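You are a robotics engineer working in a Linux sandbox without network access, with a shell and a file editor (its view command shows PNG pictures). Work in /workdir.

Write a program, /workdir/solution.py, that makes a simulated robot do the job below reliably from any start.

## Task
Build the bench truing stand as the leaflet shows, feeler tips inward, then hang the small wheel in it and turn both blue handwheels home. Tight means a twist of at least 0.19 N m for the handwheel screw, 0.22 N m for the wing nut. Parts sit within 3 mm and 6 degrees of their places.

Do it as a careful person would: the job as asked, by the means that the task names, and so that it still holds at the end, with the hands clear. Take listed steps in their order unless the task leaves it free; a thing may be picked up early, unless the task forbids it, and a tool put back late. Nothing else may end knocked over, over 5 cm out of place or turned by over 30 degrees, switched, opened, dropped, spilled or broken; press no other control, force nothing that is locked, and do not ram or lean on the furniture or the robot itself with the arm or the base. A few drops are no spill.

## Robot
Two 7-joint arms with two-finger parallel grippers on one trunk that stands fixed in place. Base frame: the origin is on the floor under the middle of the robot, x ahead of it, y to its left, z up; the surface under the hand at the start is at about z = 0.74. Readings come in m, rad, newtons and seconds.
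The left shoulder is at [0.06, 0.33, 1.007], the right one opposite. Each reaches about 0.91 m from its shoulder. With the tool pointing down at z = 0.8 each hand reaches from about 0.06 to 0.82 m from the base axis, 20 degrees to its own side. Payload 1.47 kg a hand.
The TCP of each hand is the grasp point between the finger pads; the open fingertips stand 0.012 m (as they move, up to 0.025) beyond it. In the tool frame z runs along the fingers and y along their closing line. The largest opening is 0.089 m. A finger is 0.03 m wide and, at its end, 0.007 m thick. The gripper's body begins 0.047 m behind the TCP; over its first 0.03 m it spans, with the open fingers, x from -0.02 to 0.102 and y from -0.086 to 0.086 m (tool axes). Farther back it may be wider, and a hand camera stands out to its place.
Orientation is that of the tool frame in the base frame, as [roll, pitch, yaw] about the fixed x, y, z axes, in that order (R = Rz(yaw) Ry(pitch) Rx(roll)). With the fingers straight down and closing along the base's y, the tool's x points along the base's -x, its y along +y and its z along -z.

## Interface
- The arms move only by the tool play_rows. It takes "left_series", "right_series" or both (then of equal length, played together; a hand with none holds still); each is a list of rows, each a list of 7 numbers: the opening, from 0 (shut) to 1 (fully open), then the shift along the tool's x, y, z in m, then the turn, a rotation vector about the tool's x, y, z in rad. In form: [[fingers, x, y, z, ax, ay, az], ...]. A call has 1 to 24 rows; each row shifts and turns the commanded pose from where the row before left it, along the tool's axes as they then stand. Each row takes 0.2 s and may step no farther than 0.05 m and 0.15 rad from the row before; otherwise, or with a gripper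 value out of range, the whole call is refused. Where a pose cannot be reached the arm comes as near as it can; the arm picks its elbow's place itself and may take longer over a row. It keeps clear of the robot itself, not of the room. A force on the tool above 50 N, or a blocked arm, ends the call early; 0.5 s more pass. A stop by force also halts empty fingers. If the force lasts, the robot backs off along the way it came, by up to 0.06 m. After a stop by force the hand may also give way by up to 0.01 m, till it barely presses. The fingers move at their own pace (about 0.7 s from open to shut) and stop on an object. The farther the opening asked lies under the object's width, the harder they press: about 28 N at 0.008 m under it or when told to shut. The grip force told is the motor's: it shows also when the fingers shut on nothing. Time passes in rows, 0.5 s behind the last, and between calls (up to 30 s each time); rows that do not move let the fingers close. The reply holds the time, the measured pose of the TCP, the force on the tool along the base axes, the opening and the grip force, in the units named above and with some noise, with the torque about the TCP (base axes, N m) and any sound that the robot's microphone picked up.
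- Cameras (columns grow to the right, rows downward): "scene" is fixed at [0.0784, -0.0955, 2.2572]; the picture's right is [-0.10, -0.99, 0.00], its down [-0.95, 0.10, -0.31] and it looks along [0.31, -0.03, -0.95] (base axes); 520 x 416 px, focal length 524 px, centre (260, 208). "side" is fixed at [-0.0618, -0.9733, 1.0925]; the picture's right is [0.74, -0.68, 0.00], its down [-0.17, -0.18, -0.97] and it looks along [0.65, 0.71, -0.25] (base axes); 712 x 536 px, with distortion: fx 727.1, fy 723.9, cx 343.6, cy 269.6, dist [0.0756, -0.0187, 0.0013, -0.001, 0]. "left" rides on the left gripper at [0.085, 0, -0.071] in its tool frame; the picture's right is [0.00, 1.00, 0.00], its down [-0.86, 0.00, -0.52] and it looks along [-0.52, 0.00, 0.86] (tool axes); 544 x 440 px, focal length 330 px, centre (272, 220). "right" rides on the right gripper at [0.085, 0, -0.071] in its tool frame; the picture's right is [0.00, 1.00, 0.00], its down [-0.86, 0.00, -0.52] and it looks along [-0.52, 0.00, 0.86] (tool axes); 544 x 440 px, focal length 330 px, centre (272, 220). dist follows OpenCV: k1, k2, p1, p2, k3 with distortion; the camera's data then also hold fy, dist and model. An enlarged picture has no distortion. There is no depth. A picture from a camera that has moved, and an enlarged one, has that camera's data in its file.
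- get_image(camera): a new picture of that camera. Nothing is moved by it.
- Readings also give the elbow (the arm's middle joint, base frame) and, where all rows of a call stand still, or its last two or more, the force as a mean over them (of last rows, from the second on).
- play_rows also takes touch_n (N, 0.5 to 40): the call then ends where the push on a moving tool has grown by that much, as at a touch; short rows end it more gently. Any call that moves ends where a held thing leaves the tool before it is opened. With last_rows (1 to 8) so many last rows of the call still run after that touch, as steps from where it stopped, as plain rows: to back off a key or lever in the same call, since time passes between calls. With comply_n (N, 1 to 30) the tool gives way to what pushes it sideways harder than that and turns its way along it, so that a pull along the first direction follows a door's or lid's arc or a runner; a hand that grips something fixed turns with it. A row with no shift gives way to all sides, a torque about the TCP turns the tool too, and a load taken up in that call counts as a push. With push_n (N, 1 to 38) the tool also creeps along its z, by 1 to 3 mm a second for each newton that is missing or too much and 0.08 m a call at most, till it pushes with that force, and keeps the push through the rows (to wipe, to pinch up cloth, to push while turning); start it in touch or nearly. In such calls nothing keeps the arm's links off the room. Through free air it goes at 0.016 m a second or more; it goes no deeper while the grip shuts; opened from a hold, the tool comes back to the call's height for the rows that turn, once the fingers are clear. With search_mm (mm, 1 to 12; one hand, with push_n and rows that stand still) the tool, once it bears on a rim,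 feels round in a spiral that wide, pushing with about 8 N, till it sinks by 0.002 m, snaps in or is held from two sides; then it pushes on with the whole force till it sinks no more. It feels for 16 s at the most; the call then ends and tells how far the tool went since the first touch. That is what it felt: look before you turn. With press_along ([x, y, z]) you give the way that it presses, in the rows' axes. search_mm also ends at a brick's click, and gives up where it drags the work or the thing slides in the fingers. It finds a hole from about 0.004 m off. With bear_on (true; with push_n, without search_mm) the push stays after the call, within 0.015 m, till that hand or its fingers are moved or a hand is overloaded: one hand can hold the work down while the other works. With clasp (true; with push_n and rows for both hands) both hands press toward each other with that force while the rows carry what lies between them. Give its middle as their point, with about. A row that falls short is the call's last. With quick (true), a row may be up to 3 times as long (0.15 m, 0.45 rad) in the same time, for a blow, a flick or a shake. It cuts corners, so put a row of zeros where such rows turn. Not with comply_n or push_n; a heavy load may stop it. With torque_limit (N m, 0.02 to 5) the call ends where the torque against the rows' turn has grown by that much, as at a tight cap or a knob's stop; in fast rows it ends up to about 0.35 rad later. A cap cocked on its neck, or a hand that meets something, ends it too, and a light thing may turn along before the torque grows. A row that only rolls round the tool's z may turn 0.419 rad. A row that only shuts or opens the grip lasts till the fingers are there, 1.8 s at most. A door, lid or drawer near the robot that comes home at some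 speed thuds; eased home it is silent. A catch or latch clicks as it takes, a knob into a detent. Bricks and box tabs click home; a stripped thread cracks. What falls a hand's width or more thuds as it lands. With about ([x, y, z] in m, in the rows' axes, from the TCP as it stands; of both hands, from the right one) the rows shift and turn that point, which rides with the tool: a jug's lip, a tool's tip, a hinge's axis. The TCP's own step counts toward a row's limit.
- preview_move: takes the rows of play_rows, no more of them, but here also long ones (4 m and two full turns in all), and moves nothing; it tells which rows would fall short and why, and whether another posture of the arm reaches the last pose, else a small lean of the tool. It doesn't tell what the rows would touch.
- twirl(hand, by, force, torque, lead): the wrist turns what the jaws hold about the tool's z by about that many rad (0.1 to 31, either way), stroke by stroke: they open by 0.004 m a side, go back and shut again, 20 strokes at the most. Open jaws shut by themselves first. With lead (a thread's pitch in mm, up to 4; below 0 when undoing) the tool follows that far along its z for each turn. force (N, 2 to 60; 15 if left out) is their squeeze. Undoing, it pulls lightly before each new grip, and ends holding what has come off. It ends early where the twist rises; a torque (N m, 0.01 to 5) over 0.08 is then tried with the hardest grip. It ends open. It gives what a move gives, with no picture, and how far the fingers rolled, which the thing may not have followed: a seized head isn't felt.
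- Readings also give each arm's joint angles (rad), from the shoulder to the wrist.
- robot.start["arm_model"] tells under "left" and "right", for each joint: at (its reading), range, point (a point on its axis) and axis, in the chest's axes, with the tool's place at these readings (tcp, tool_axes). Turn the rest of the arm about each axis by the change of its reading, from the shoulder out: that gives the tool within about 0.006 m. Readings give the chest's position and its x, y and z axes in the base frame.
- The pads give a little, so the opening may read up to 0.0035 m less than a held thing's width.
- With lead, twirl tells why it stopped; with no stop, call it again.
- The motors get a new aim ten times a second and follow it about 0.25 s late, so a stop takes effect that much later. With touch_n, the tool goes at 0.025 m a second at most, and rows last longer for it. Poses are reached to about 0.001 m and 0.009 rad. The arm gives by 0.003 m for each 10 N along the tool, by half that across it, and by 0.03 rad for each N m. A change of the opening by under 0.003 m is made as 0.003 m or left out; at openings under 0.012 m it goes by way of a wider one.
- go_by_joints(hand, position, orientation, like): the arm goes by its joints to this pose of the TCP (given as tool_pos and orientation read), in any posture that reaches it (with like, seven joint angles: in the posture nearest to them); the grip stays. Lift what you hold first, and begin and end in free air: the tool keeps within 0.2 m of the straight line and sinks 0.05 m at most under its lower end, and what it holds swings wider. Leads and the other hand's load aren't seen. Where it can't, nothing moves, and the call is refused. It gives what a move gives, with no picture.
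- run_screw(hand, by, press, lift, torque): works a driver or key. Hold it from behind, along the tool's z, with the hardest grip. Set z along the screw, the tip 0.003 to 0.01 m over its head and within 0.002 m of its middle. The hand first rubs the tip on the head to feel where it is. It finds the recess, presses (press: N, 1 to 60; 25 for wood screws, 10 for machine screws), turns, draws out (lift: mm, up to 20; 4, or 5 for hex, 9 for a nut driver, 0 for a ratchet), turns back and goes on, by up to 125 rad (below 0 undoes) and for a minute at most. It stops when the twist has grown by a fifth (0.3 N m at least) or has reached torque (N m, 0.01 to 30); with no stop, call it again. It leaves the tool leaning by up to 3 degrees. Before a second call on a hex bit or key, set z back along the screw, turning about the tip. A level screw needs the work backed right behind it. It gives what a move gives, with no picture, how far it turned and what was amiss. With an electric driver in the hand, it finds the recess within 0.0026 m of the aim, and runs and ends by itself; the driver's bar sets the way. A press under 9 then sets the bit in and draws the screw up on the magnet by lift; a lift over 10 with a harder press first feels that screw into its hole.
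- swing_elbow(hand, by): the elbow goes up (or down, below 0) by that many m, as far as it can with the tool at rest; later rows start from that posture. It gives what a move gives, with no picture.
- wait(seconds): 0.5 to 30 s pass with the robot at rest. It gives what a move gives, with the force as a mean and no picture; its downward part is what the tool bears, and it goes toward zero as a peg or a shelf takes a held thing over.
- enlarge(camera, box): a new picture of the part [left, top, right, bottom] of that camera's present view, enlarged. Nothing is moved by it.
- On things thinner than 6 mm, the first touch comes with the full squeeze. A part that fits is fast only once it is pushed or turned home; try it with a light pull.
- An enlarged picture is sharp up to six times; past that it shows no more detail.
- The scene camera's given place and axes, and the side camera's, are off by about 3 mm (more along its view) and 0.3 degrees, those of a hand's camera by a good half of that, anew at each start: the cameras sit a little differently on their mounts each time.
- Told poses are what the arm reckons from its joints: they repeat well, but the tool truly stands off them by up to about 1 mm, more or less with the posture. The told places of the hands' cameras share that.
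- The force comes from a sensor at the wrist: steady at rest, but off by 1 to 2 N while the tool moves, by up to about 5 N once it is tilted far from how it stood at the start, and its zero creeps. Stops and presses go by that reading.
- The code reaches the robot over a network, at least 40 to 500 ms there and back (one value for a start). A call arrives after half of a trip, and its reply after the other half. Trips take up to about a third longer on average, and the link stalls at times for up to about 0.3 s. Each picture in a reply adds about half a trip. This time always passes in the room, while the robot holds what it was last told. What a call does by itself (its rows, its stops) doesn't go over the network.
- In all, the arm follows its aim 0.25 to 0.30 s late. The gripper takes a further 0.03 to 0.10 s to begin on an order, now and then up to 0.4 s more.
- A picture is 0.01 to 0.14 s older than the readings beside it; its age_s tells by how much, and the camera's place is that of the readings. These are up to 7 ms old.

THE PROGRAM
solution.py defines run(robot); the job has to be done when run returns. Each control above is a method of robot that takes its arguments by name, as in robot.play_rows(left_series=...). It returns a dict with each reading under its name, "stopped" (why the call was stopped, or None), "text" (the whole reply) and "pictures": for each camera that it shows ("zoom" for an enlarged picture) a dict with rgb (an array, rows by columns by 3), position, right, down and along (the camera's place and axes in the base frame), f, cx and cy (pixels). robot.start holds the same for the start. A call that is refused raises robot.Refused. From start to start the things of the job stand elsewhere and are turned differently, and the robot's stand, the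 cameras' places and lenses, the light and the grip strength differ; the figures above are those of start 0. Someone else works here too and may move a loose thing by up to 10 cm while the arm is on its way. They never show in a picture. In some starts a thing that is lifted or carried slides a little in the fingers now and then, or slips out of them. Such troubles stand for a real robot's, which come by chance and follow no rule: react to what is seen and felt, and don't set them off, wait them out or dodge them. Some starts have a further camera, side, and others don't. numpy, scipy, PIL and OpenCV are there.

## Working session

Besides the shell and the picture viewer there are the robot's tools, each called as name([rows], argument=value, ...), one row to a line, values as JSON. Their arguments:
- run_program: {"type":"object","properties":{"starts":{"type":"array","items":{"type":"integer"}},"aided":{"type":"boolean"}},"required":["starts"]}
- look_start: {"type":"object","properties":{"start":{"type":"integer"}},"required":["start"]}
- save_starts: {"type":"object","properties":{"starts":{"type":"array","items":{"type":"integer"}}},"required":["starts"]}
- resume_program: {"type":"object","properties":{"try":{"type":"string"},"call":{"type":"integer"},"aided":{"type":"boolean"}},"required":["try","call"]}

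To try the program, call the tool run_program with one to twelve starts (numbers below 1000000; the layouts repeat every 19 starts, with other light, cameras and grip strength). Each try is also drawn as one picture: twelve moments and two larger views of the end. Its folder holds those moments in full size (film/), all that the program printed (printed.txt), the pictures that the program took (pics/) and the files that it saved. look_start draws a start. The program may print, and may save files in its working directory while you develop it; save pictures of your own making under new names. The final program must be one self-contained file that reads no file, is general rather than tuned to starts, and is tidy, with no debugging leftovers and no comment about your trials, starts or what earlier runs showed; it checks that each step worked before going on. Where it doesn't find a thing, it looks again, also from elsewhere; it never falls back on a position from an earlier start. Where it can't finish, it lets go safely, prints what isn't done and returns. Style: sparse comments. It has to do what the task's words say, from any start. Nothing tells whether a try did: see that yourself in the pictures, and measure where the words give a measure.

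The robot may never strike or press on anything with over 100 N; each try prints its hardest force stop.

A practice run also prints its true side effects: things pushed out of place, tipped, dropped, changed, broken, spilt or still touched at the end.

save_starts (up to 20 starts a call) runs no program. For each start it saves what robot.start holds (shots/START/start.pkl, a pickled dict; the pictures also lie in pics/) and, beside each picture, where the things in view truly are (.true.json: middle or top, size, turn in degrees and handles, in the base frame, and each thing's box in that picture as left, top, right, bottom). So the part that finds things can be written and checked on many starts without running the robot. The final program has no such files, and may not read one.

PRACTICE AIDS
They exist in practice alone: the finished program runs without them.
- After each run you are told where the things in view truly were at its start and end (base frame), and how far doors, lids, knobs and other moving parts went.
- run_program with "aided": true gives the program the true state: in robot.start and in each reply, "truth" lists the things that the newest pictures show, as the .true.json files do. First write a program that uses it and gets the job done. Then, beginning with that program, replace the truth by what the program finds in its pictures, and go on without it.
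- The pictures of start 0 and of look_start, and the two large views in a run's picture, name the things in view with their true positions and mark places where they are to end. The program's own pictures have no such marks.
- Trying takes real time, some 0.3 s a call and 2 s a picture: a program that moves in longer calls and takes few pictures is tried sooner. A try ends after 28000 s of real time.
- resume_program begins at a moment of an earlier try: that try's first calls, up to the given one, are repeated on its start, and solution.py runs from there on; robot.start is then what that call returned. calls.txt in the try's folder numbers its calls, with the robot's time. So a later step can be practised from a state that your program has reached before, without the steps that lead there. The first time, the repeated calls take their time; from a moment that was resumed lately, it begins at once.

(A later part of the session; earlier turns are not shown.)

```bash
cd /workdir; cat src/h_plan.py src/c_parts.py
```

```text
# ---------------------------------------------------------------- choosing grips

HOVER = 48.0
SLIDE = 22.0  # how far a thing may have slid down between the pads unseen


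class Stance:
    """A way to hold a thing somewhere: the tool's pose, and the direction in which the open hand leaves it."""

    def __init__(self, arm, grip, tool, back):
        self.arm, self.grip, self.tool, self.back = arm, grip, tool, back

    @property
    def hover(self):
        return moved(self.tool, HOVER * self.back)


def displaced(tools, d):
    tools = tools.copy()
    tools[:, :3, 3] += d
    return tools


def rate(arm, tools, hulls, fixed, way):
    """The cost of each tool pose, from which the hand also has to go by `way`, and the better way to back off."""
    cost, back = np.full(len(tools), np.inf), -tools[:, :3, 2]
    wrist = tools[:, :3, 3] + 247 * back

    def free(*offsets):
        return np.min([room(displaced(tools[i], d)[:, None] @ hulls[i], fixed, 15.0).min(1) for d in offsets], 0)

    i = np.flatnonzero((wrist[:, 2] > TABLE + 60) & (np.linalg.norm(wrist - arm.chain.shoulder, axis=1) < 780))
    i = i[free(0) > 0.2]
    Q, strain, points = arm.chain.solve(tools[i])
    strain += 2 * ramp(np.abs(Q[:, 6]), 1.9, 2.8) + np.where(room(link_hull(points), fixed, 15.0).min(1) > 4, 0, np.inf)
    cost[i] = 2 * strain + 1 - back[i, 2]
    i = i[np.isfinite(strain) & (np.abs(Q[:, 6]) < arm.chain.limits[6, 1] - 0.2)]
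    cost[np.setdiff1d(np.arange(len(tools)), i)] = np.inf
    along, above = (free(*(3 * Z + s * HOVER * d for s in (0.25, 0.6, 1))) for d in (back[i], Z))
    back[i[above > along + 3]] = Z
    least = np.minimum(np.maximum(along, above), free(3 * Z + way / 2, 3 * Z + way))
    cost[i] += np.where(least > 1, 4 * ramp(least, 12, 1) ** 2 + 3 * ramp(free(3 * Z), 3, 0.5), np.inf)
    for d in HOVER * back[i], way:
        cost[i] += arm.chain.solve(displaced(tools[i], d))[1]
    return cost, back


class Options:
    """For each of some poses of a thing and each grip in `use`, the best stance of one arm and its cost."""

    def __init__(self, arm, kind, poses, fixed, way, use=True, sway=0.0, grips=None):
        self.arm, self.grips = arm, grips or kind.grips
        tilts = sway * np.array((0, -0.7, 0.7, -1, 1) if sway else (0,))
        held = np.array([[turned(g.pose, t * g.pose[:3, 1], kind.centre) @ inv(g.pose) for g in self.grips]
                         for t in tilts])
        twins = kind.twins[:2] if kind.hangs and abs(poses[0][2, 2]) < 0.5 else kind.twins
        placed = (np.array(poses)[:, None] @ twins)[:, :, None, None] @ held
        low = (placed[..., 2, :3] @ kind.shape.corners.T).min(-1) + placed[..., 2, 3]
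        placed[..., 2, 3] += low[:, :, :1] - low
        self.tools = (placed @ np.array([g.pose for g in self.grips])).reshape(len(poses), -1, len(self.grips), 4, 4)
        hulls = np.array([hand_hull(g.width + g.slack) for g in self.grips])
        self.all, self.back = np.full(self.tools.shape[:3], np.inf), np.zeros((*self.tools.shape[:3], 3))
        n, k, g = np.nonzero(np.broadcast_to(use, self.all.shape) & (self.tools[..., 2, 2] < 0.1))
        cost, self.back[n, k, g] = rate(arm, self.tools[n, k, g], hulls[g], fixed, way)
        self.all[n, k, g] = cost + 3 * np.abs(tilts)[k % len(tilts)] + np.array([g.cost / 2 for g in self.grips])[g]

    @property
    def cost(self):
        return self.all.min(1)

    def stance(self, n, g):
        k = self.all[n, :, g].argmin()
        return Stance(self.arm, self.grips[g], self.tools[n, k, g], self.back[n, k, g])


class Spin:
    """The best strokes by which an arm can turn a thing home from the pose T."""

    def __init__(self, arm, kind, T, fixed):
        self.arm, self.grips, grip = arm, kind.grips, kind.grips[0]
        tools = T @ grip.pose @ np.array(spins(36))
        Q, strain, points = arm.chain.solve(tools)
        free = np.min([arm.clearance(tools @ shift(z=z), grip.width + grip.slack, fixed, points=points)
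                       for z in (-15 - SLIDE, -15, 0, kind.thread.travel)], 0)
        best = np.inf, 0, 0
        for steps in kind.thread.strokes:
            swept = (np.arange(36)[:, None] + np.arange(-1, steps + 2)) % 36
            roll, least = np.abs(np.unwrap(Q[swept, 6])).max(1), free[swept].min(1)
            cost = 2 * strain + ramp(roll, 1.8, 3) + 4 * ramp(least, 12, 1) ** 2 + 40 / steps - 2
            cost[(roll > arm.chain.limits[6, 1] - 0.05) | (least < 0.5)] = np.inf
            best = min(best, (cost.min(), cost.argmin(), steps))
        self.tool, self.stroke, self.least = tools[best[1]], best[2] * PI / 18, best[0]
        self.cost = np.array([[self.least if g.mounts else np.inf for g in kind.grips]])

    def stance(self, _=0, g=0):
        return Stance(self.arm, self.grips[g], self.tool, -self.tool[:3, 2])


def rest_places(bench, thing):
    """Poses in which the thing can be set down for another grip."""
    kind, B, fixed = thing.kind, bench.base.pose, bench.hull(thing)
    places = []
    if kind is FEELER:
        places += [tray.pose @ level(x, y, 10, k * PI / 2) for tray in bench.all(TRAY) for x, y in CUPS for k in range(4)]
    if kind is WASHER:
        places += [bar.pose @ shift(x, 80, 21.3) for bar in bench.all(BAR) for x in (-35, 35)]
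    spots = [(s * u, v, 20) for s in (-1, 1) for u, v in ((70, -68), (145, -68), (105, -20), (148, -12))]
    for spot, rest, yaw in itertools.product(spots, kind.parks, np.arange(12) * PI / 6):
        places.append(B @ level(*spot, yaw) @ rest)
    roomy = room(displaced(np.array(places or [B]), 12 * Z)[:, None] @ kind.hull, fixed).min(1) > 6
    return [thing.home] * bool(kind.stored) + [T for T, ok in zip(places, roomy) if ok]


def drags(arms, bench, thing):
    """Ways to draw a thing into the open with the fingertips: the stance and the shift, the most promising first."""
    kind, T, fixed = thing.kind, thing.pose, bench.hull(thing)
    plumb = apply(T, kind.centre) + np.outer(np.arange(90, -10, -0.5), Z)
    top = plumb[np.argmax(kind.shape.depth(apply(inv(T), plumb)) < 0.3)]
    hull, low = T @ kind.hull, apply(T, kind.shape.corners)[:, 2].min()
    wedged, ways = min(room(displaced(hull, 2 * Z), fixed).min(), 0.5) - 0.5, []
    for way in np.c_[np.vstack([circle(25, 12), circle(55, 12)]), np.zeros(24)]:
        if min(room(displaced(hull, s * way + 2 * Z), fixed).min() for s in (0.15, 0.4, 0.7, 1)) > wedged:
            floor = bench.ground(np.r_[(top + way)[:2], low + 2], thing)
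            space = displaced(np.array([*hull, pose(top) @ block(-35, 35, -35, 35, 60, 200)]), way + (floor - low) * Z)
            free = room(space, fixed[peaks(fixed) > floor + 2], 30.0).min()
            ways.append((free - 0.15 * max(abs(top[0] + way[0] - 430), 110) + dice.normal(0, 2), way))
    for _, way in sorted(ways, key=lambda c: -c[0]):
        options = min((Options(arm, SPOT, [pose(top)], fixed, way) for arm in arms), key=lambda o: o.cost.min())
        if np.isfinite(options.cost.min()):
            yield options.stance(0, options.cost.argmin()), way


def plan(arms, bench, thing, ends):
    """The next carry toward the cheapest end: how to take the thing, and where to rest it if it cannot go there yet.

    `ends` holds the cost of finishing with each arm and grip.
    """
    kind, fixed, lift = thing.kind, bench.hull(thing), thing.kind.lift * Z
    takes = [Options(arm, kind, [kind.plain(thing.pose)], fixed, lift) for arm in arms]
    missed = [thing.missed.count((g.width, g.depth)) for g in kind.grips]
    doubt = 3 * np.square(missed) + 5 * kind.rolled(thing.pose) * np.array([g.cornered for g in kind.grips])
    start, onward = np.array([o.cost[0] for o in takes]) + doubt, ends
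    best = np.isfinite(start) & (start <= np.sort(start, None)[:12].max())
    plain, places = np.array([g.cost < 0.5 or kind is not NUT for g in kind.grips]), rest_places(bench, thing)
    detour = 5 if kind is NUT else 12
    for rests in range(2 * bool(places)):
        if (start + onward).min() < detour + 3 + (detour + 7) * rests:
            break
        picks = [Options(arm, kind, places, fixed, lift, np.isfinite(c)).cost + c for arm, c in zip(arms, onward)]
        worth = np.min(picks, (0, 2)) + detour
        if not np.isfinite(worth).any():
            break
        useful = [T for T, w in zip(places, worth) if np.isfinite(w)]
        puts = [Options(arm, kind, useful, fixed, lift, b | plain, kind.sway) for arm, b in zip(arms, best)]
        through = np.array([o.cost for o in puts]) + worth[np.isfinite(worth), None]
        onward = np.minimum(ends, through.min(1))
    a, g = np.unravel_index((start + onward).argmin(), start.shape)
    if not np.isfinite(start[a, g] + onward[a, g]):
        return None
    if onward[a, g] == ends[a, g]:
        return takes[a].stance(0, g), None, None
    n = through[a, :, g].argmin()
    return takes[a].stance(0, g), puts[a].stance(n, g), useful[n]
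# ---------------------------------------------------------------- the parts

class Kind:
    """A sort of thing: its shape, how it can lie, which turns leave it alike, and how it can be held."""

    def __init__(self, name, pieces, step, ups=(Z,), stored=None, parks=(), twins=(np.eye(4),), grips=(), centre=None,
                 hull=None, lift=48.0, sway=0.0, hangs=False, thread=None, phases=(np.eye(4),), seen=0.36):
        self.name, self.shape, self.twins, self.seen = name, Shape(pieces, step), np.array(twins), seen
        self.stored, self.lift, self.sway, self.round = stored, lift, sway, len(twins) > 2
        self.hangs, self.thread, self.phases = hangs, thread, phases
        self.hull = np.array([p.hull for p in self.shape.solids] if hull is None else hull)
        self.centre = self.shape.middle if centre is None else np.array(centre, float)
        self.rests, self.parks = [self.resting(up) for up in ups], [self.resting(up) for up in parks]
        if stored:
            self.rests.insert(0, moved(self.resting(stored[0]), stored[1] * Z))
        self.grips = [g for g in grips if room(g.pose @ hand_hull(g.width + g.slack), self.hull).min() > 0 or self.round]

    def nearest(self, T, U):
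        """That twin of the pose T which is turned most like U."""
        twins = T @ self.twins
        T = twins[np.argmax(np.sum(twins[:, :3, :3] * U[:3, :3], (1, 2)))]
        R = T[:3, :3].T @ U[:3, :3]
        return T @ turn(Z, np.arctan2(R[1, 0] - R[0, 1], R[0, 0] + R[1, 1])) if self.round else T

    def plain(self, T):
        """The pose, without the roll of a thing that lies on its side and is free to roll."""
        if self.round and abs(T[2, 2]) < 0.97:
            return frame(T[:3, 3], T[:3, 2], Z)
        return frame(T[:3, 3], T[:3, 2], T[:3, 0] * (1, 1, 0)) if self.sway and abs(T[2, 1]) > 0.7 else T

    def rolled(self, T):
        return bool(self.sway) and apart(T, self.plain(T))[1] > 0.12

    def alike(self, T, U, off, twist):
        core = pose(self.shape.core)
        return np.all(np.less(apart(self.nearest(T, U) @ core, U @ core), (off, twist)))

    def resting(self, up):
        """Its pose on the plane z = 0, with that direction of its own upward."""
        T = inv(frame(self.shape.core, up, X if abs(unit(up)[0]) < 0.7 else Z))
        return moved(T, -apply(T, self.shape.corners)[:, 2].min() * Z)


class Grip:
    """The tool's pose in the frame of a thing. Only one that `mounts` it suits its place on the stand."""

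    def __init__(self, at, width, depth, cost, mounts, slack, cornered=False):
        self.pose, self.width, self.depth, self.cost, self.mounts, self.slack = at, width, depth, cost, mounts, slack
        self.cornered = cornered


# `twist` is aimed for, `strokes` count in steps of ten degrees, the open hand draws back by `clear` between strokes,
# and a thing that is not yet on its thread may tilt about its point at `pivot`.
Thread = namedtuple('Thread', 'lead travel twist strokes clear pivot')


def grips(point, closing, down, width, depth, pitches=(0,), leans=(0,), cost=0.0, mounts=True, slack=14.0, edge=None):
    """Grips whose fingertips reach `depth` past the point.

    With `edge`, the point lies that far off the pads' middle, and it is their lowest corner that reaches so deep.
    """
    out = []
    for pitch, lean, y in itertools.product(rad(pitches), rad(leans), (closing, -closing)):
        z = apply(turn(closing, pitch), down)
        at = frame(point, z, np.cross(y, z)) @ turn(X, lean)
        aside, reach = 0.0, depth
        if edge is not None:
            aside = -edge * (np.sign(np.dot(at[:3, 0], down)) if pitch else np.dot(y, closing))
            reach = (depth - (15.3 - edge) * abs(np.sin(pitch))) / np.cos(pitch)
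        at = at @ shift(aside, 0, reach - tip(width))
        out.append(Grip(at, width, depth, cost + 4 * abs(lean), mounts, slack, edge is not None))
    return out


def tilted(a, b, degrees):
    return a * np.cos(rad(degrees)) + b * np.sin(rad(degrees))


def spins(n):
    return [turn(Z, 2 * PI * k / n) for k in range(n)]


STUDS = ((-150, 60), (150, 60), (0, -80))
POSTS = [(x, y, 46) for x, y in STUDS] + [(x, y, 37) for x, y in ((-105, 60), (105, 60), (0, -40))]
PLATE, FOOT = 26.0, 32.0

BASE = Kind('base', [
    box(-180, 180, 30, 90, 20, 25.3, 'green'), box(-25, 25, -100, 30, 20, 25.3, 'green'),
    box(-50, 50, -15, 15, 20, 25.3, 'green'), box(-189.5, 189.5, -109.5, 109.5, 0, 20, 'wood'),
    *(rod(2.8, 25.3, top, 'steel', x, y, 6, drawn=False) for x, y, top in POSTS)], 8)
POST_SHAPES = [(Shape([rod(4, 25.3, top - 2, 'steel', n=16), rod(4, top - 2, top, 'steel', n=16, taper=0.75)], 1.0),
                shift(x, y)) for x, y, top in POSTS]

LEAN = shift(0, 0, 1) @ turn(Y, rad(31))
LEAFLET = Kind('leaflet', [box(0, 2, -210, 210, 0, 308, 'paper', T=LEAN)], 15,
               hull=[LEAN @ block(-3, 5, -212, 212, 0, 311), LEAN @ block(0, 90, -140, 140, 0, 311),
                     block(60, 190, -140, 140, 0, 100), block(0, 190, -212, 212, 0, 4)])

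CUPS, PEGS = [(-82.5, y) for y in (-28, 28)], [(x, y) for x in (-25, 30, 85) for y in (-28, 28)]
TRAY = Kind('tray', [
    box(-110, 110, -57.5, 57.5, 0, 10, 'wood'), *(rod(11, 10, 28, 'wood', x, y, 8, drawn=False) for x, y in CUPS),
    *(rod(3.5, 10, 21, 'wood', x, y, 6, drawn=False) for x, y in PEGS)], 8)

CRADLE = Kind('cradle', [box(-30, 62, -30, 30, 0, 4, 'wood'), box(10, 57, -21, 21, 4, 36, 'wood')], 8)

CHOCK = Kind('chock', [box(-51, 51, -76, 76, 0, 10, 'wood'), box(-27, 27, -70, 70, 10, 43, 'wood')], 8)

UPRIGHT = Kind('upright', [
    box(-88, 22, -20, 20, 0, 5.7, 'green'), box(-73.6, -68.5, -12.9, 12.9, 5.7, 137.5, 'green'),
    prism(circle(14.4, 6, 0, 150), -80, -62.4, 'green', ALONG_X), box(-103, -97.2, -17.8, 17.8, 118, 145.4, 'green'),
    box(-102.9, -73.6, -12.7, 12.7, 112, 118, 'green'),
    *(box(-103, -97.2, s * 4.6, s * 17.8, 145.4, 151.8, 'green') for s in (1, -1)),
    *(box(-103, -97.2, s * 4.6, s * 17.8, 151.8, 165.7, 'green', upper=oblong(-99.3, -97.1, s * 14, s * 18))
      for s in (1, -1)),
    *(mark(circle(4.55, 12, x), 5.7, 'green') for x in (0, -45)),
    mark(circle(7.1, 16, 0, 150), -62.4, 'green', ALONG_X)], 4,
    ups=(Z, Y, -Y, tilted(X, Z, 7), tilted(-X, -Z, 27)), parks=(Z,), centre=(-62, 0, 75),
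    grips=grips((-82.7, 0, 145), X, -Z, 40.6, 24, (0, -15, 15))
    + grips((-82.7, 0, 145), X, -Z, 40.6, 17, (-30, 30, -45, 45, -60, 60), cost=0.5)
    + grips((-82.7, 0, 145), X, -Z, 40.6, 9, (-45, 45, -60, 60, -75, 75, -90, 90), cost=3)
    + grips((-71, 0, 85), Y, -Z, 25.8, 10, (-110, -90, -70, -55, 55, 70, 90, 110), cost=1, mounts=False))

BAR = Kind('gauge bar', [
    box(-13.9, 13.9, -16, 68, 0, 5.2, 'black'), box(-45.9, 45.9, 68, 91.6, 0, 5.2, 'black'),
    *(box(x - 9.6, x + 9.6, 70.4, 89.6, 5.2, 21.3, 'black') for x in (-35, 35)),
    *(mark(circle(7.6, 4, x, 80, PI / 4), 21.3, 'black') for x in (-35, 35)),
    *(mark(circle(4.65, 12, 0, y), 5.2, 'black') for y in (0, 40))], 3,
    ups=(Z, tilted(-Z, Y, 10), tilted(-Y, -Z, 7)), parks=(Z, tilted(-Y, -Z, 7)), centre=(0, 58, 5),
    grips=grips((0, 22, 5), X, -Z, 28, 4.2) + grips((0, 50, 5), X, -Z, 28, 4.2, cost=2)
    + sum((grips((x, 80, 17), X, -Z, 20, 4, (0, -15, 15, -25, 25), cost=4) for x in (-35, 35)), [])
    + grips((0, 42, 2.6), X, -Z, 28, 2.2, (35, 45), cost=6, mounts=False, edge=14)
    + grips((0, 35, 2.6), X, Z, 28, 8, (-15, -30, -45), cost=4, mounts=False, edge=8))

WASHER = Kind('washer', [rod(11.75, 0.6, 1.8, 'steel', n=28), rod(11, 0, 0.6, 'steel', n=8, drawn=False),
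                         mark(circle(4.8, 16), 1.8, 'steel')], 2,
              stored=(Z, 18), twins=spins(24), hull=[block(-12, 12, -12, 12, 0, 2)], seen=0.5,
              grips=grips((0, 0, 1), Y, -Z, 24, 4, slack=12)
              + grips((0, 0, 1), Y, -Z, 24, 5.5, (10, 20), cost=0.5, slack=12, edge=7)
              + grips((0, 0, 1), Y, -Z, 24, 5.5, (30, 40), cost=1, slack=12, edge=12)
              + [g for g in grips((0, 0, 1), Y, -Z, 24, 0.4, (30, 40), cost=4, slack=8, edge=15.3) if g.pose[2, 0] > 0])

WING = np.array([(7, 2.5), (12, 4.2), (19.8, 14.1), (18.9, 20.7), (13.1, 21.65), (6.1, 11)])
NUT = Kind('wing nut', [
    rod(7.8, 0, 11, 'brass'), mark(circle(4.7, 12), 0, 'brass', facing=-1), mark(circle(4.7, 12), 11, 'brass'),
    *(prism(WING * (s, 1), -1.57, 1.57, 'brass', ALONG_Y) for s in (1, -1))], 1.5,
    ups=(Y, tilted(Y, X, 15), tilted(Y, -X, 15), Z, tilted(Y, -Z, 32)), parks=(Z, Y), seen=0.27,
    hull=[block(-7.8, 7.8, -7.8, 7.8, 0, 11), *(spins(2) @ turn(Y, rad(38)) @ block(-3, 7, -1.6, 1.6, 6.3, 28))],
    twins=spins(2), centre=(0, 0, 8), sway=0.42, thread=Thread(1.25, 10.8, 0.33, (18,), 11, 0),
    grips=grips((0, 0, 17), Y, -Z, 3.1, 3.5, slack=11)
    + grips((0, 0, 21), X, -Y, 39.6, 6.9, mounts=False, slack=11)
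    + grips((0, 0, 21), X, -Y, 39.4, 6.9, leans=(-5, 5, -10, 10, -15, 15), cost=0.5, mounts=False, slack=11)
    + grips((0, 0, 17.4), X, -Y, 39.6, 6.9, (0, -10, 10, -20, 20, -30, 30), cost=1, mounts=False, slack=8, edge=9)
    + grips((0, 0, 10.8), Z, -Y, 21.6, 6.9, leans=(0, -7, 7, -15, 15), cost=1, mounts=False, slack=9)
    + grips((0, 0, 5.5), Z, -Y, 11, -3, leans=(0, -10, 10), cost=7, mounts=False, slack=8)
    + sum((grips((s * 3.9, 0, 11.9), tilted(s * X, Z, 38), -Y, 34.4, 6.9, (0, -10, 10, -20, 20, -30, 30), cost=2,
                 mounts=False, slack=9, edge=6) for s in (1, -1)), [])
    + grips((0, 0, 17.4), X, tilted(-Y, Z, 32), 39.6, 2.7, cost=3, mounts=False, slack=11)
    + grips((0, 0, 17.4), X, tilted(-Y, Z, 32), 39.6, 2.7, (-25, 25), cost=6, mounts=False, slack=9, edge=14)
    + grips((0, 0, 17.4), X, -Z, 39.6, 10, (0, -25, 25), cost=4, mounts=False, slack=10))

FEELER = Kind('feeler', [
    box(-4.8, 4.8, -4.8, 4.8, 0, 69.6, 'red'), rod(3, 4.8, 14, 'steel', 0, 61, 10, T=ALONG_X),
    rod(3, 14, 18.5, 'steel', 0, 61, 10, T=ALONG_X, taper=0.3)], 2.5,
    ups=(Z, Y, -Y, X, tilted(-X, Z, 12)), parks=(Z,), centre=(0, 0, 35), lift=60.0,
    grips=[g for g in grips((0, 0, 60), Y, -Z, 10, 18, (0, -20, 20, -35, 35, -50, 50))
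           if angle((g.pose @ MOUNT)[:3, 3] - 60 * Z, Z) > 0.4]
    + [g for closing, down in ((X, Y), (X, -Y), (Y, X), (Y, -X))
       for g in grips((0, 0, 40), closing, down, 10, 4.2, (-25, 25, -40, 40), cost=3, mounts=False, slack=10, edge=11)
       if g.pose[2, 2] < 0])

LOBES = circle(1, 42) * (26.4 + 1.58 * np.cos(np.arange(42) * PI / 3))[:, None]
SCREW = Kind('handwheel', [
    prism(LOBES, -7, 7, 'blue', smooth=True), rod(8.9, 7, 9.2, 'blue', n=12), rod(6.6, 9.2, 47.5, 'any', n=16),
    rod(6.33, 47.5, 62, 'any', n=16), mark(circle(20, 24), -7, 'blue', facing=-1)], 3,
    ups=(tilted(X, -Z, 20), Z), stored=(X, 5.7), twins=spins(14), centre=(0, 0, 18),
    thread=Thread(1.75, 5.2, 0.3, (30, 26, 22, 18, 13, 9), 0, 43), phases=spins(49)[:7],
    grips=grips((0, 0, 0), Y, Z, 54, 8) + grips((0, 0, 0), Y, Z, 54, 15, (25, 35, 50, 70, 90))
    + grips((0, 0, 0), Y, -Z, 54, 6.3, (30, 45), cost=3, mounts=False, edge=10))

WHEEL = Kind('wheel', [
    *hoop(101.8, 107, 12.7, 'black'), *hoop(98.7, 102.5, 7.8, 'black'), rod(11, -26, 26, 'any', n=12),
    *(rod(14.5, z, z + 8.6, 'any', n=12) for z in (26, -34.6)), rod(7.5, -45.3, 45.3, 'any', n=8),
    rod(3.8, -57.7, 57.7, 'any', n=8)], 8,
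    ups=(tilted(Z, X, 24),), stored=(X, 10.5), twins=[a @ b for a in spins(18) for b in (np.eye(4), turn(X, PI))],
    hull=[*(T @ block(-104, 104, -28, 28, -13, 13) for T in spins(12)[:6]), block(-21, 21, -21, 21, -35, 35),
          block(-8, 8, -8, 8, -58, 58)], lift=65.0, hangs=True,
    grips=grips((102, 0, 0), Z, -X, 25.4, 24, (0, -20, 20, -40, 40)))

SPOT = Kind('spot', [rod(1, -1, 0, 'any', n=4)], 5, twins=spins(12),
            grips=grips((0, 0, 0), Y, -Z, 0, 0, slack=0) + grips((0, 0, 0), Y, -Z, 0, 0, (20, 40), slack=0, edge=15.3))

KIT = {BASE: 1, LEAFLET: 1, TRAY: 1, UPRIGHT: 2, BAR: 1, WASHER: 3, NUT: 3, FEELER: 2, WHEEL: 1, SCREW: 2}
HOLDERS = {SCREW: CRADLE, WHEEL: CHOCK}


class Site:
    """A place on the base. The thing goes in against `axis` and first meets its mate `entry` before its seat.

    It is pushed up to `beyond` past the seat, and falls by `drop` when it is let go. The camera watches `span` round
    the thing's point `focus`; once mounted, the share `seen` of its outline has to show within `play` of the seat.
    """

    def __init__(self, kind, seat, entry, focus, span, axis=Z, beyond=3.5, drop=0.0, seen=0.3, play=4.0):
        self.kind, self.seat, self.entry, self.focus, self.span, self.axis = kind, seat, entry, focus, span, axis
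        self.beyond, self.drop, self.seen, self.play = beyond, drop, seen, play
        self.thing, self.done = None, False


def sites():
    """In the leaflet's order."""
    sides = level(-150, 60, PLATE, PI), level(150, 60, PLATE, 0)
    return [*(Site(UPRIGHT, T, 20, (-25, 0, -10), 65, seen=0.12) for T in sides),
            Site(BAR, shift(0, -80, PLATE), 20, (0, 30, -10), 70),
            *(Site(WASHER, shift(x, y, FOOT + 5), 9, (0, 0, -10), 40, beyond=1.5, drop=5, seen=0.4, play=2.5)
              for x, y in STUDS),
            *(Site(NUT, shift(x, y, 44.5), 0, (0, 0, -5), 40, drop=3, play=7) for x, y in STUDS),
            *(Site(FEELER, level(x, 0, FOOT, yaw), 16, (0, 0, 15), 55) for x, yaw in ((-35, 0), (35, PI))),
            Site(WHEEL, frame((0, 60, PLATE + 150), X, Z), 22, (0, 0, 0), 95),
            *(Site(SCREW, T @ frame((-28.3, 0, 150), -X, Z), 28, (0, 0, 50), 55, T[:3, 0], 1.5, play=7) for T in sides)]
```

```bash
cd /workdir; cat src/g_bench.py; cat dev/rec.py; cat lg; cat mm; cat dev/t_calls.py dev/t_dbg.py dev/lib.py
```

```text
# ---------------------------------------------------------------- what is on the bench

class Thing:
    """`seat` is its pose on the base once it is mounted, `home` where it was first seen."""

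    def __init__(self, kind, T):
        self.kind, self.pose, self.home, self.seat, self.known = kind, T, T, None, True
        self.missed = []

    @property
    def middle(self):
        return apply(self.pose, self.kind.shape.middle)

    @property
    def at_home(self):
        return norm(self.middle - apply(self.home, self.kind.shape.middle)) < 7


class Bench:
    """The things that have been seen, and how they are found in pictures."""

    def __init__(self):
        self.things, self.back = [], 720.0

    def all(self, kind):
        return [t for t in self.things if t.kind is kind]

    def loose(self, kind):
        return [t for t in self.all(kind) if t.seat is None]

    @property
    def base(self):
        return self.all(BASE)[0]

    def move_stand(self, T):
        self.base.pose = T
        for thing in self.things:
            if thing.seat is not None:
                thing.pose = T @ thing.seat

    def shapes(self, *but):
        return [(t.kind.shape, t.pose) for t in self.things if t.known and t not in but]

    def hull(self, *but):
        """Boxes round the things, the trunk, the bench top, and the unseen space behind the bench."""
        return np.concatenate([*(t.pose @ t.kind.hull for t in self.things if t.known and t not in but),
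                               [block(-300, 130, -420, 420, 0, 1070), block(150, 1500, -1500, 1500, 0, TABLE),
                                block(self.back, 1500, -1500, 1500, 0, 2500)]])

    def ground(self, p, *but):
        """The height of the highest level face under a point."""
        boxes = self.hull(*but)
        tops = peaks(boxes)
        local = np.linalg.solve(boxes[:, :3, :3], (np.c_[np.tile(p[:2], (len(boxes), 1)), boxes[:, 2, 3]]
                                                   - boxes[:, :3, 3])[..., None])[..., 0]
        wide = np.linalg.norm(boxes[:, :2, :3], axis=1)
        under = (np.abs(local).max(1) < 1) & (tops < p[2]) & (np.sort(wide, 1)[:, 1] > 8)
        return tops[under].max(initial=TABLE)

    def rested(self, kind, T, *but):
        """The rest that is nearest to this pose, if one is near."""
        middle, best = apply(T, kind.shape.middle), (1.0, None)
        floors = TABLE, self.ground(np.r_[middle[:2], apply(T, kind.shape.corners)[:, 2].min() + 5], *but)
        for rest, twin, floor in itertools.product(kind.rests, kind.twins, floors):
            up = (T @ twin)[:3, :3] @ rest[2, :3]
            rise = floor + apply(rest, kind.shape.middle)[2] - middle[2]
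            misfit = np.hypot(angle(up, Z) / 0.2, rise / 6)
            if misfit < best[0]:
                best = misfit, moved(turned(T, unit(np.cross(up, Z)) * angle(up, Z), middle), rise * Z)
        return best[1]

    def refine(self, kind, T, views, *but, first=4.0):
        """Fits a guess to the pictures, lying flat on its support if they allow that."""
        middle, others = apply(T, kind.shape.middle), self.shapes(*but)
        views = [v for v in views if v.shows(middle, -0.6 * kind.shape.radius)]
        tilt, reaches, best = min(0.2, 4 / kind.shape.radius), np.geomspace(first, 0.7, 5), []
        for spread in (10, 10, 0.1, 0.002, 0.002, 0.3), (10, 10, 3, tilt, tilt, 0.3), (5, 5, 0.1, 0.002, 0.002, 0.2):
            flat = spread[2] < 1
            guess = self.rested(kind, T, *but) if flat else T
            if guess is not None and (flat or kind.grips or not best):
                T, support = fit_kind(kind, [guess], views, spread, others, reaches[2 * bool(best):])
                best.append((support + 0.08 * flat, support, T))
        return max(best, key=lambda c: c[0])[1:]

    def propped(self, kind, T, views, *but):
        """Fits a guess to the pictures as a thing that leans on something."""
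        shape, middle, others = kind.shape, apply(T, kind.shape.middle), self.shapes(*but)
        view, stray, tilt = max(views, key=lambda v: v.shows(middle) * v.scale(middle)), shape.radius / 15 + 3, 9 / shape.radius
        loose = pose(middle) @ scatter((stray, stray, 0), (tilt + 0.1, tilt + 0.1, 0.15)) @ pose(-middle) @ T
        loose[:, 2, 3] = apply(T, shape.corners)[:, 2].min() - (loose[:, 2, :3] @ shape.corners.T).min(1)
        guesses = shortlist([(shape, np.eye(4))], T, loose, view, others, np.clip(shape.radius / 50, 0.7, 2), 5)
        return fit_kind(kind, [T, *guesses], views, (3, 3, 0.7, 0.1, 0.1, 0.1), others, (3, 2, 1.3, 0.9, 0.7))[::-1]

    def seeds(self, kind, views, free, height):
        """Places worth a closer search, each with the views that show most of it."""
        patches = sorted(((share, p, v) for v, view in enumerate(views)
                          for share, p in blobs(kind, view, free[v], TABLE + height)), key=lambda c: -c[0])
        groups = []
        for _, p, v in patches:
            if 180 < p[0] < 950 and all(norm(p - base.middle) < 700 for base in self.all(BASE)):
                near = [g for g in groups if norm(g[0][0] - p) < 0.7 * kind.shape.radius + 8]
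                if near:
                    near[0].append((p, v))
                else:
                    groups.append([(p, v)])
        return [seed for group in groups for seed in group[:2]]

    def search(self, kind, views, *but, count=1, around=None, span=None, rests=None, yaws=None, least=None):
        """Poses at which the pictures show things of this kind, apart from the known ones; the clearest first."""
        rests, radius = rests or kind.rests, kind.shape.radius
        free = [open_part(view, self.shapes(*but), kind.shape.colour) for view in views]
        if around is None:
            seeds = self.seeds(kind, views, free, apply(rests[0], kind.shape.core)[2])
        else:
            seeds = [(around, v) for v, view in enumerate(views) if view.shows(around, -0.5 * span)]
        guesses, tried, found, best = [], [], [], []
        span, known = span or 0.7 * radius + 6, [t.pose for t in self.all(kind) if t.known and t not in but]

        def floor(p):
            return self.ground(np.r_[p[:2], TABLE + 35], *but) if kind.grips else TABLE

        for p, v in seeds:
            near = p + span * np.array(list(itertools.product(np.linspace(-1, 1, 7), np.linspace(-1, 1, 7), [0])))
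            levels = {round(floor(q)) for q in near}
            for z in levels:
                swept = sweep(kind, views[v], free[v], np.r_[p[:2], z], rests, span, yaws, count + 1)
                guesses += [(score, T) for score, T in swept if abs(floor(apply(T, kind.centre)) - z) < 7]
        for _, T in sorted(guesses, key=lambda c: -c[0]):
            if len(tried) < 3 + 3 * count and not any(kind.alike(T, U, 0.15 * radius + 2, 0.2) for U in tried):
                tried.append(T)
                found.append(self.refine(kind, T, views, *but, first=max(4, radius / 12)))
        for support, T in sorted(found, key=lambda c: -c[0] - 0.5 * coverage(kind.shape, c[1], views, free)):
            if len(best) < count and not any(kind.alike(T, U, 0.9 * radius, 4) for U in best):
                support, T = max((support, T), self.refine(kind, T, views, *but, first=max(3, radius / 15)),
                                 key=lambda c: c[0])
                if but and kind.grips and support < kind.seen + 0.25:
                    leaning = self.propped(kind, T, views, *but)
                    support, T = leaning if leaning[0] > max(support + 0.1, kind.seen + 0.05) else (support, T)
                if support > (least or kind.seen) and not any(kind.alike(T, U, 0.25 * radius + 3, 4) for U in known):
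                    best.append(T)
        return best

    def add(self, kind, views, **how):
        missing = KIT[kind] - len(self.all(kind))
        for T in self.search(kind, views, count=missing, **how) if missing else ():
            self.things.append(Thing(kind, T))
            self.place(self.things[-1], T)

    def place(self, thing, T):
        """Notes where a thing has been found, and so where that is which lies on it or under it."""
        kind, before = thing.kind, thing.pose
        if kind is BASE:
            self.move_stand(T)
        if kind is TRAY:
            T = min(T @ spins(2), key=lambda U: apart(U, before)[1])
            for other in self.loose(WASHER) + self.loose(FEELER):
                if np.all(np.abs(apply(inv(before), other.home[:3, 3])[:2]) < (110, 57)):
                    if other.at_home:
                        other.pose, other.known = T @ inv(before) @ other.pose, True
                    other.home = T @ inv(before) @ other.home
        if kind in HOLDERS and abs(T[2, 2]) < 0.1 and abs(T[2, 3] - TABLE - kind.rests[0][2, 3]) < 3:
            self.things = [t for t in self.things
                           if t.kind is not HOLDERS[kind] or norm((t.pose - thing.home)[:2, 3]) > 20]
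            self.things.append(Thing(HOLDERS[kind], level(*T[:2, 3], TABLE, yaw_of(T[:3, 2]))))
            thing.home = T
        thing.pose, thing.known = T, True

    def find_back(self, views):
        """The bench's back edge: the first long line across the pictures behind the farthest thing."""
        least = max([t.pose[0, 3] + (185 if t.kind is LEAFLET else 55) for t in self.things] + [720])
        xs, ys = least + np.arange(-16, 120, 2.0), np.arange(-600, 500, 5.0)
        points, steps = np.dstack([*np.meshgrid(xs, ys), np.full((len(ys), len(xs)), TABLE)]), []
        for view in views:
            uv = view.project(points)
            shown = (view.inside(uv, 2) * sample(open_part(view, self.shapes(), 'paper'), uv) > 0.9).all(1)
            light = np.log(sample(view.image, uv)[shown].sum(2) + 20)
            steps += list(np.abs(light[:, 3:] - light[:, :-3]))
        lines = np.flatnonzero(np.median(steps, 0) > 0.08) if len(steps) > 30 else []
        self.back = max(least, xs[lines[0]]) if len(lines) else least

    def find_large(self, views):
        self.add(BASE, views)
        for base in self.all(BASE):
            self.add(LEAFLET, views, around=base.middle + 140 * X, span=90, yaws=rad(np.arange(-12, 13, 3)))
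        for kind in TRAY, BAR, UPRIGHT:
            self.add(kind, views, rests=kind.rests[:1])

    def look_over(self, tray, views):
        """Finds the feelers in the tray's cups and the washers on its pegs."""
        def redness(T):
            return max(share_of('red', view, apply(T, np.outer((35, 45, 55), Z))) for view in views)

        def vacant(T):
            return all(norm((t.pose - T)[:2, 3]) > 15 for t in self.all(FEELER) + self.all(WASHER))

        cups = [level(x, y, 10, PI) for x, y in CUPS]
        tray.pose = max(tray.pose @ spins(2), key=lambda T: sum(redness(T @ cup) for cup in cups))
        self.things += [Thing(FEELER, T) for T in tray.pose @ cups if redness(T) > 0.6 and vacant(T)]
        pegs = [T for T in (tray.pose @ shift(x, y, 18) for x, y in PEGS) if vacant(T)]
        fits = sorted((self.refine(WASHER, T, views) for T in pegs), key=lambda c: -c[0])
        note('pegs', np.array([c[0] for c in fits]))
        self.things += [Thing(WASHER, T) for support, T in fits[:KIT[WASHER] - len(self.all(WASHER))] if support > 0.45]

    def find_rest(self, views):
        for tray in self.all(TRAY):
            self.look_over(tray, views)
        for kind in UPRIGHT, WHEEL, SCREW, FEELER:
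            self.add(kind, views, rests=kind.rests[:1])
        self.add(NUT, views, rests=NUT.rests[:4])

import pickle,time,os,sys,traceback,json,glob
np.set_printoptions(precision=2,suppress=True,linewidth=200)
DEV=json.load(open('/workdir/dev/conf.json'))
class Rec:
    def __init__(s,robot):
        s.robot=robot; s.start=robot.start; s.Refused=robot.Refused; s.n=0; s.t=0; s.truth=None; s.rd={k:v for k,v in robot.start.items() if k!='pictures'}; s.shots=[]; s.calls=[]
    def __getattr__(s,name):
        f=getattr(s.robot,name)
        def g(**k):
            s.n+=1; r=f(**k); s.t=r.get('t',s.t)
            s.rd.update({a:b for a,b in r.items() if a!='pictures'})
            s.calls.append(dict(n=s.n,name=name,k=k,stopped=r.get('stopped'),rd={a:b for a,b in r.items() if a.startswith(('left','right')) or a=='t'}))
            if s.n%10==0 or r.get('stopped'): pickle.dump(s.calls,open('calls.pkl','wb'))
            ex={a:b for a,b in r.items() if not a.startswith(('left','right','chest','pictures','text','stopped','truth')) and a!='t' and name not in('preview_move','enlarge','get_image') and 'since the first' not in a and 'stops so far' not in a}
            st=(r.get('stopped') or '').replace('the force on the tool changed by as much as was asked','touch').split('; the commanded')[0]
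            if (st and 'touch' not in st) or ex or name=='twirl' or 'search_mm' in k: note('  reply',name,st[:140],ex or '',[l for l in r['text'].split('\n') if not l.startswith(('left','right','chest','t:','stopped in'))] if name=='twirl' else '')
            if name=='preview_move' and 'fall short' in r['text']: note('  preview',r['text'][:300].replace('\n',' '),np.array(s.rd[list(k)[0][:-7]+'_joint angles']))
            if name in('get_image','enlarge'):
                p=list(r['pictures'].values())[0]
                s.truth=r.get('truth'); s.shots.append(dict(n=s.n,cam=k['camera'],rd={a:b for a,b in s.rd.items() if a!='arm_model'},pic={a:b for a,b in p.items() if a!='rgb'}))
                pickle.dump(s.shots,open('shots.pkl','wb'))
            return r
        return g
REC=JOB=None
NAMES={'base':'stand base','upright':'stand upright','gauge bar':'gauge bar','washer':'stud washer','wing nut':'wing nut','feeler':'rim feeler','handwheel':'handwheel screw','wheel':'small spoked wheel'}
def overlay(view,items,gamma=0.8):
    im=np.ascontiguousarray((255*np.clip(view.image/255,0,1)**gamma).astype(np.uint8)[:,:,::-1])
    for sh,T in items:
        i,o=visible_edges(sh,T,view,[x for x in items if x[1] is not T]+view.blocks)
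        for (u,v),oo in zip(view.project(apply(T,sh.points[i])),o):
            cv2.circle(im,(int((u-.5)*8),int((v-.5)*8)),8,(255,0,255) if oo else (255,255,0),-1,cv2.LINE_AA,3)
    return im
def note(*a,show=None):
    n,t=(REC.n,REC.t) if REC else (0,0)
    line='[%d %.0fs] '%(n,t)+' '.join('%.2f'%x if isinstance(x,(float,np.floating)) else str(x) for x in a).replace('array','')
    if REC is None: print(line); return
    if REC.truth and JOB and a[0] in('aim','set down','mounted','relocate','searched'):
        def err(k,T):
            c=apply(T,k.shape.corners); m=(c.min(0)+c.max(0))/2 if k is not BASE else apply(T,k.shape.middle)
            d=[m-1000*np.array(x['centre']) for x in REC.truth if x['name']==NAMES.get(k.name) and 'centre' in x]
            return min(d,key=norm).round(1) if d else None
        h=[x.held for x in JOB.arms if x.held]
        if a[0] in('aim','set down') and h: line+=' ERR %s'%err(h[0].kind,h[0].pose)
        elif show: k=[k for k in KIT if k.shape is show[1][-1][0]]; line+=' ERR %s'%err(k[0],show[1][-1][1]) if k else ''
        if a[0]=='aim': line+=' B %s'%err(BASE,JOB.bench.base.pose)
    open('log.txt','a').write(line+'\n')
    if show: cv2.imwrite('ov_%04d_%s.png'%(n,str(a[0]).replace(' ','')),overlay(*show))
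KINDS={k.name:k for k in (BASE,LEAFLET,TRAY,UPRIGHT,BAR,WASHER,NUT,FEELER,SCREW,WHEEL,CRADLE,CHOCK)}
def dump_state(job):
    b=job.bench; ix=lambda t:None if t is None else b.things.index(t)
    return dict(n=REC.n,back=b.back,things=[{**t.__dict__,'kind':t.kind.name} for t in b.things],sites=[{k:v for k,v in s.__dict__.items() if k in('done',)}|dict(thing=ix(s.thing)) for s in job.sites],
      arms=[{k:v for k,v in a.__dict__.items() if k not in('robot','readings','chain','held')}|dict(held=ix(a.held)) for a in job.arms],rd={k:v for k,v in job.arms[0].readings.items() if k!='pictures'})
def load_state(robot,st):
    class S: pass
    r=S(); r.start={**st['rd'],'pictures':{a['side']:a['lens'] for a in st['arms']}}
    job=Job(r); b=job.bench; b.back=st.get('back',775)
    for d in st['things']:
        t=Thing(KINDS[d['kind']],d['pose']); t.__dict__.update({k:v for k,v in d.items() if k!='kind'}); b.things.append(t)
    for s,d in zip(job.sites,st['sites']): s.__dict__.update(d); s.thing=None if d['thing'] is None else b.things[d['thing']]; s.done=d.get('done',s.thing is not None)
    for a,d in zip(job.arms,st['arms']): a.__dict__.update(d); a.robot=robot; a.held=None if d['held'] is None else b.things[d['held']]
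    return job
class Enough(BaseException): pass
def checkpoint(job,site):
    k=job.sites.index(site) if isinstance(site,Site) else site
    if REC is None: return
    note('=== site',k); pickle.dump(dump_state(job),open('state_%s_%d.pkl'%(k,REC.n),'wb'))
    if k==DEV.get('until'): raise Enough()
def run(robot):
    global REC,JOB
    REC=Rec(robot)
    if DEV.get('state'):
        st=pickle.load(open(glob.glob('/workdir/runs/'+DEV['state'])[0],'rb')); REC.n=DEV.get('call',st['n']); st['rd'].update({k:v for k,v in robot.start.items() if k!='pictures'}); REC.rd.update(st['rd']); job=load_state(REC,st); note('resumed',st['rd']['t'],robot.start.get('t'))
    else: job=Job(REC)
    JOB=job
    for k in DEV.get('skip',[]): job.sites[k].skip=True
    try:
        exec(open('/workdir/dev/'+DEV['script']).read(),globals()|dict(job=job)) if DEV.get('script') else job.work()
        if not DEV.get('script'): job.withdraw()
    except Enough: pass
    except Exception:
        note(traceback.format_exc()); print('FAILED',traceback.format_exc().split('\n')[-2]); job.withdraw()
#!/usr/bin/env python3
# lg RUN [from to] [width]
import sys,glob,re
a=sys.argv[1:]; f=glob.glob('/workdir/runs/'+a[0].replace(':','_start')+('' if ':' in a[0] else '*')+'/log.txt')[0]
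lo,hi=(int(a[1]),int(a[2])) if len(a)>2 else (0,1e9); w=int(a[3]) if len(a)>3 else 150; n=0; last=None; seen=set()
for l in open(f):
    m=re.match(r'\[(\d+) (\d+)s\] *(.*)',l)
    if m: n=int(m[1]); t=m[3]
    elif l.startswith('    ') or not l.strip(' ~^\n'): continue
    else: t=l.strip()
    t=re.sub(r" *\{'stops so far.*",'',t).strip()
    if t in('reply play_rows','reply go_by_joints','reply get_image') or t.endswith('): touch') or t.startswith(('File ','elbow')) or (n,t[:40]) in seen: continue
    seen.add((n,t[:40]))
    if not lo<=n<=hi or 'get_image' in t or 'torque grew' in t or t.startswith('stroke') and 'ALL' not in a: continue
    t=re.sub(r'(\d\.\d)\d+(?=[ \]])',r'\1',t) if 0 else t
    t=re.sub(r'\[[^\[\]]*\]',lambda x:'('+' '.join('%g'%round(float(v),1) if re.match(r'^-?[\d.]+(e.*)?$',v) else v for v in x[0][1:-1].replace(',',' ').split())+')',t).replace('reply play_rows stopped in ','').replace('it sank and bears again, or is held from two sides','sank')[:w]
    print(('' if n==last else '\n%d '%n)+t,end='; '); last=n
print()
#!/usr/bin/env python3
import sys,glob,cv2
sys.path.insert(0,'/workdir')
from mont import mont
a=sys.argv[1:]; cols=int(a[0]); sc=float(a[1]); fs=[f for g in a[2:] for f in sorted(glob.glob('/workdir/runs/'+g))]
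print([f.split('/')[-1] for f in fs]); mont([cv2.imread(f) for f in fs],'/tmp/m.png',cols=cols,scale=sc)
from lib import *
run,lo,hi=sys.argv[1].replace(':','_start'),int(sys.argv[2]),int(sys.argv[3]); C=pickle.load(open('/workdir/runs/%s/calls.pkl'%run,'rb')); ref=None
for i,c in enumerate(C):
    if not lo<=c['n']<=hi or c['name'] in('enlarge','get_image'): continue
    k=c['k']; h=k.get('hand') or [x for x in k if x.endswith('series')][0][:-7]; rd=c['rd']; T=tool_of(rd,h) if h+'_tool_pos' in rd else None
    if T is None: continue
    cmd=np.eye(4)
    for r in k.get(h+'_series',[]): cmd=cmd@shift(*(1000*np.array(r[1:4])))@turn(np.array(r[4:]))
    if ref is None: ref=prev=T
    act=inv(prev)@T; prev=T
    print(c['n'],'%.0f'%rd['t'],h[0],len(k.get(h+'_series',[])),{a:b for a,b in k.items() if a in('push_n','touch_n','torque_limit')},'cmd',cmd[:3,3].round(1),'%.2f'%rotvec(cmd)[2],'act',act[:3,3].round(1),rotvec(act).round(2),'at',(T-ref)[:3,3].round(1),'F',np.round(rd[h+'_wrist_force']),'g%.1f'%(1000*rd[h+'_finger_gap']),np.round(rd[h+'_joint angles'],2),(c['stopped'] or '')[10:50])
from t_mc import *
def why(arm,tools,hulls,fixed,names):
    Q,strain,points=arm.chain.solve(tools); out=[]
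    for T,h,q,s,p in zip(tools,hulls,Q,strain,points):
        r=np.array([room(T@h,f[None]).min() for f in fixed]); l=np.array([room(link_hull(p[None])[0],f[None]).min() for f in fixed]) if np.isfinite(s) else [99]
        out.append('%s hand %.0f %s link %.0f %s q7 %.1f'%('%.1f'%s,r.min(),names[r.argmin()],np.min(l),names[np.argmin(l)],q[6]))
    return out
def names_of(B,*but): return sum([[t.kind.name[:4]]*len(t.kind.hull) for t in B.things if t.known and t not in but],[])+['trunk','table','back']
if __name__=='__main__':
  for st in sys.argv[1:]:
    job=job_of(st); B=job.bench; site=[s for s in job.sites if not s.done][0]; kind=site.kind
    for t in B.things: t.known=True
    for th in B.loose(kind):
        fixed=B.hull(th); O=[Options(a,kind,[kind.plain(th.pose)],fixed,kind.lift*Z) for a in job.arms]; E=np.array([e.cost[0] for e in job.ends(site,th)])
        print(st,kind.name,th.middle.round(),th.pose[:3,2].round(2),'back',B.back,'takes',[np.flatnonzero(np.isfinite(o.cost[0])).tolist() for o in O],'ends',[np.flatnonzero(np.isfinite(t)).tolist() for t in E])
        if kind is SCREW:
          a=0; o=O[a]; print(job.arms[0].chain.limits.T)
          for g in range(len(kind.grips)):
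            k=o.tools[0,:,g,2,2].argmin(); G=kind.grips[g]
            print('  ',g,o.tools[0,k,g,:3,2].round(2),o.tools[0,k,g,:3,0].round(2),why(job.arms[a],o.tools[0,k:k+1,g],[hand_hull(G.width+G.slack)],fixed,names_of(B,th)))
import sys,glob,pickle,json,time
sys.path.insert(0,'/workdir'); sys.path.insert(0,'/workdir/dev')
for f in sorted(glob.glob('/workdir/src/[a-z]_*.py')): exec(compile(open(f).read(),f,'exec'))
from mont import mont
np.set_printoptions(precision=2,suppress=True,linewidth=170)
def tool_of(rd,h): return pose(1000*np.array(rd[h+'_tool_pos']),Rotation.from_euler('xyz',rd[h+'_orientation']).as_matrix())
def load_shots(run):
    run=glob.glob(f'/workdir/runs/{run}*')[0]
    S=pickle.load(open(run+'/shots.pkl','rb'))
    fs=[f for f in sorted(glob.glob(run+'/pics/*.png'),key=lambda f:int(f.split('/')[-1].split('_')[0])) if not f.split('/')[-1].startswith('000_')]
    fs=fs[len(fs)-len(S):] if len(fs)>=len(S) else fs
    for s,f in zip(S,fs): s['pic']['rgb']=cv2.imread(f)[:,:,::-1].copy(); s['file']=f
    return S
def view_of(s,mount=MOUNT,white=(1,1,1)): return View(s['pic'],s['cam'],mount,white,1000*s['rd'][s['cam']+'_finger_gap'])
def overlay(view,items,others=(),k=1,gamma=0.8):
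    im=(255*np.clip(view.image/255,0,1)**gamma).astype(np.uint8)[:,:,::-1]
    im=cv2.resize(im,None,fx=k,fy=k,interpolation=cv2.INTER_CUBIC)
    for sh,T in items:
        i,o=visible_edges(sh,T,view,[x for x in list(items)+list(others) if x[1] is not T]+view.blocks)
        for (u,v),oo in zip(view.project(apply(T,sh.points[i])),o):
            cv2.circle(im,(int((u*k-.5)*8),int((v*k-.5)*8)),7,(255,0,255) if oo else (255,255,0),-1,cv2.LINE_AA,3)
    return im

def calibrated(S,n=7):
    W={h:white_of([s['pic'] for s in S[:n] if s['cam']==h]) for h in('left','right')}
    m=adjust([],[view_of(s,MOUNT,W[s['cam']]) for s in S[:n]],dict(left=MOUNT,right=MOUNT))
    return {h:(m[h],W[h]) for h in W}
def truth_of(start):
    from show_truth import truth
    return truth(start%19)
def job_of(state):
    if 'load_state' not in globals(): exec(open('/workdir/dev/rec.py').read(),globals())
    class R:
        class Refused(Exception): pass
        def preview_move(s,**k): return dict(text='ok')
    st=pickle.load(open(glob.glob('/workdir/runs/'+state)[0],'rb'))
    return load_state(R(),st)
```

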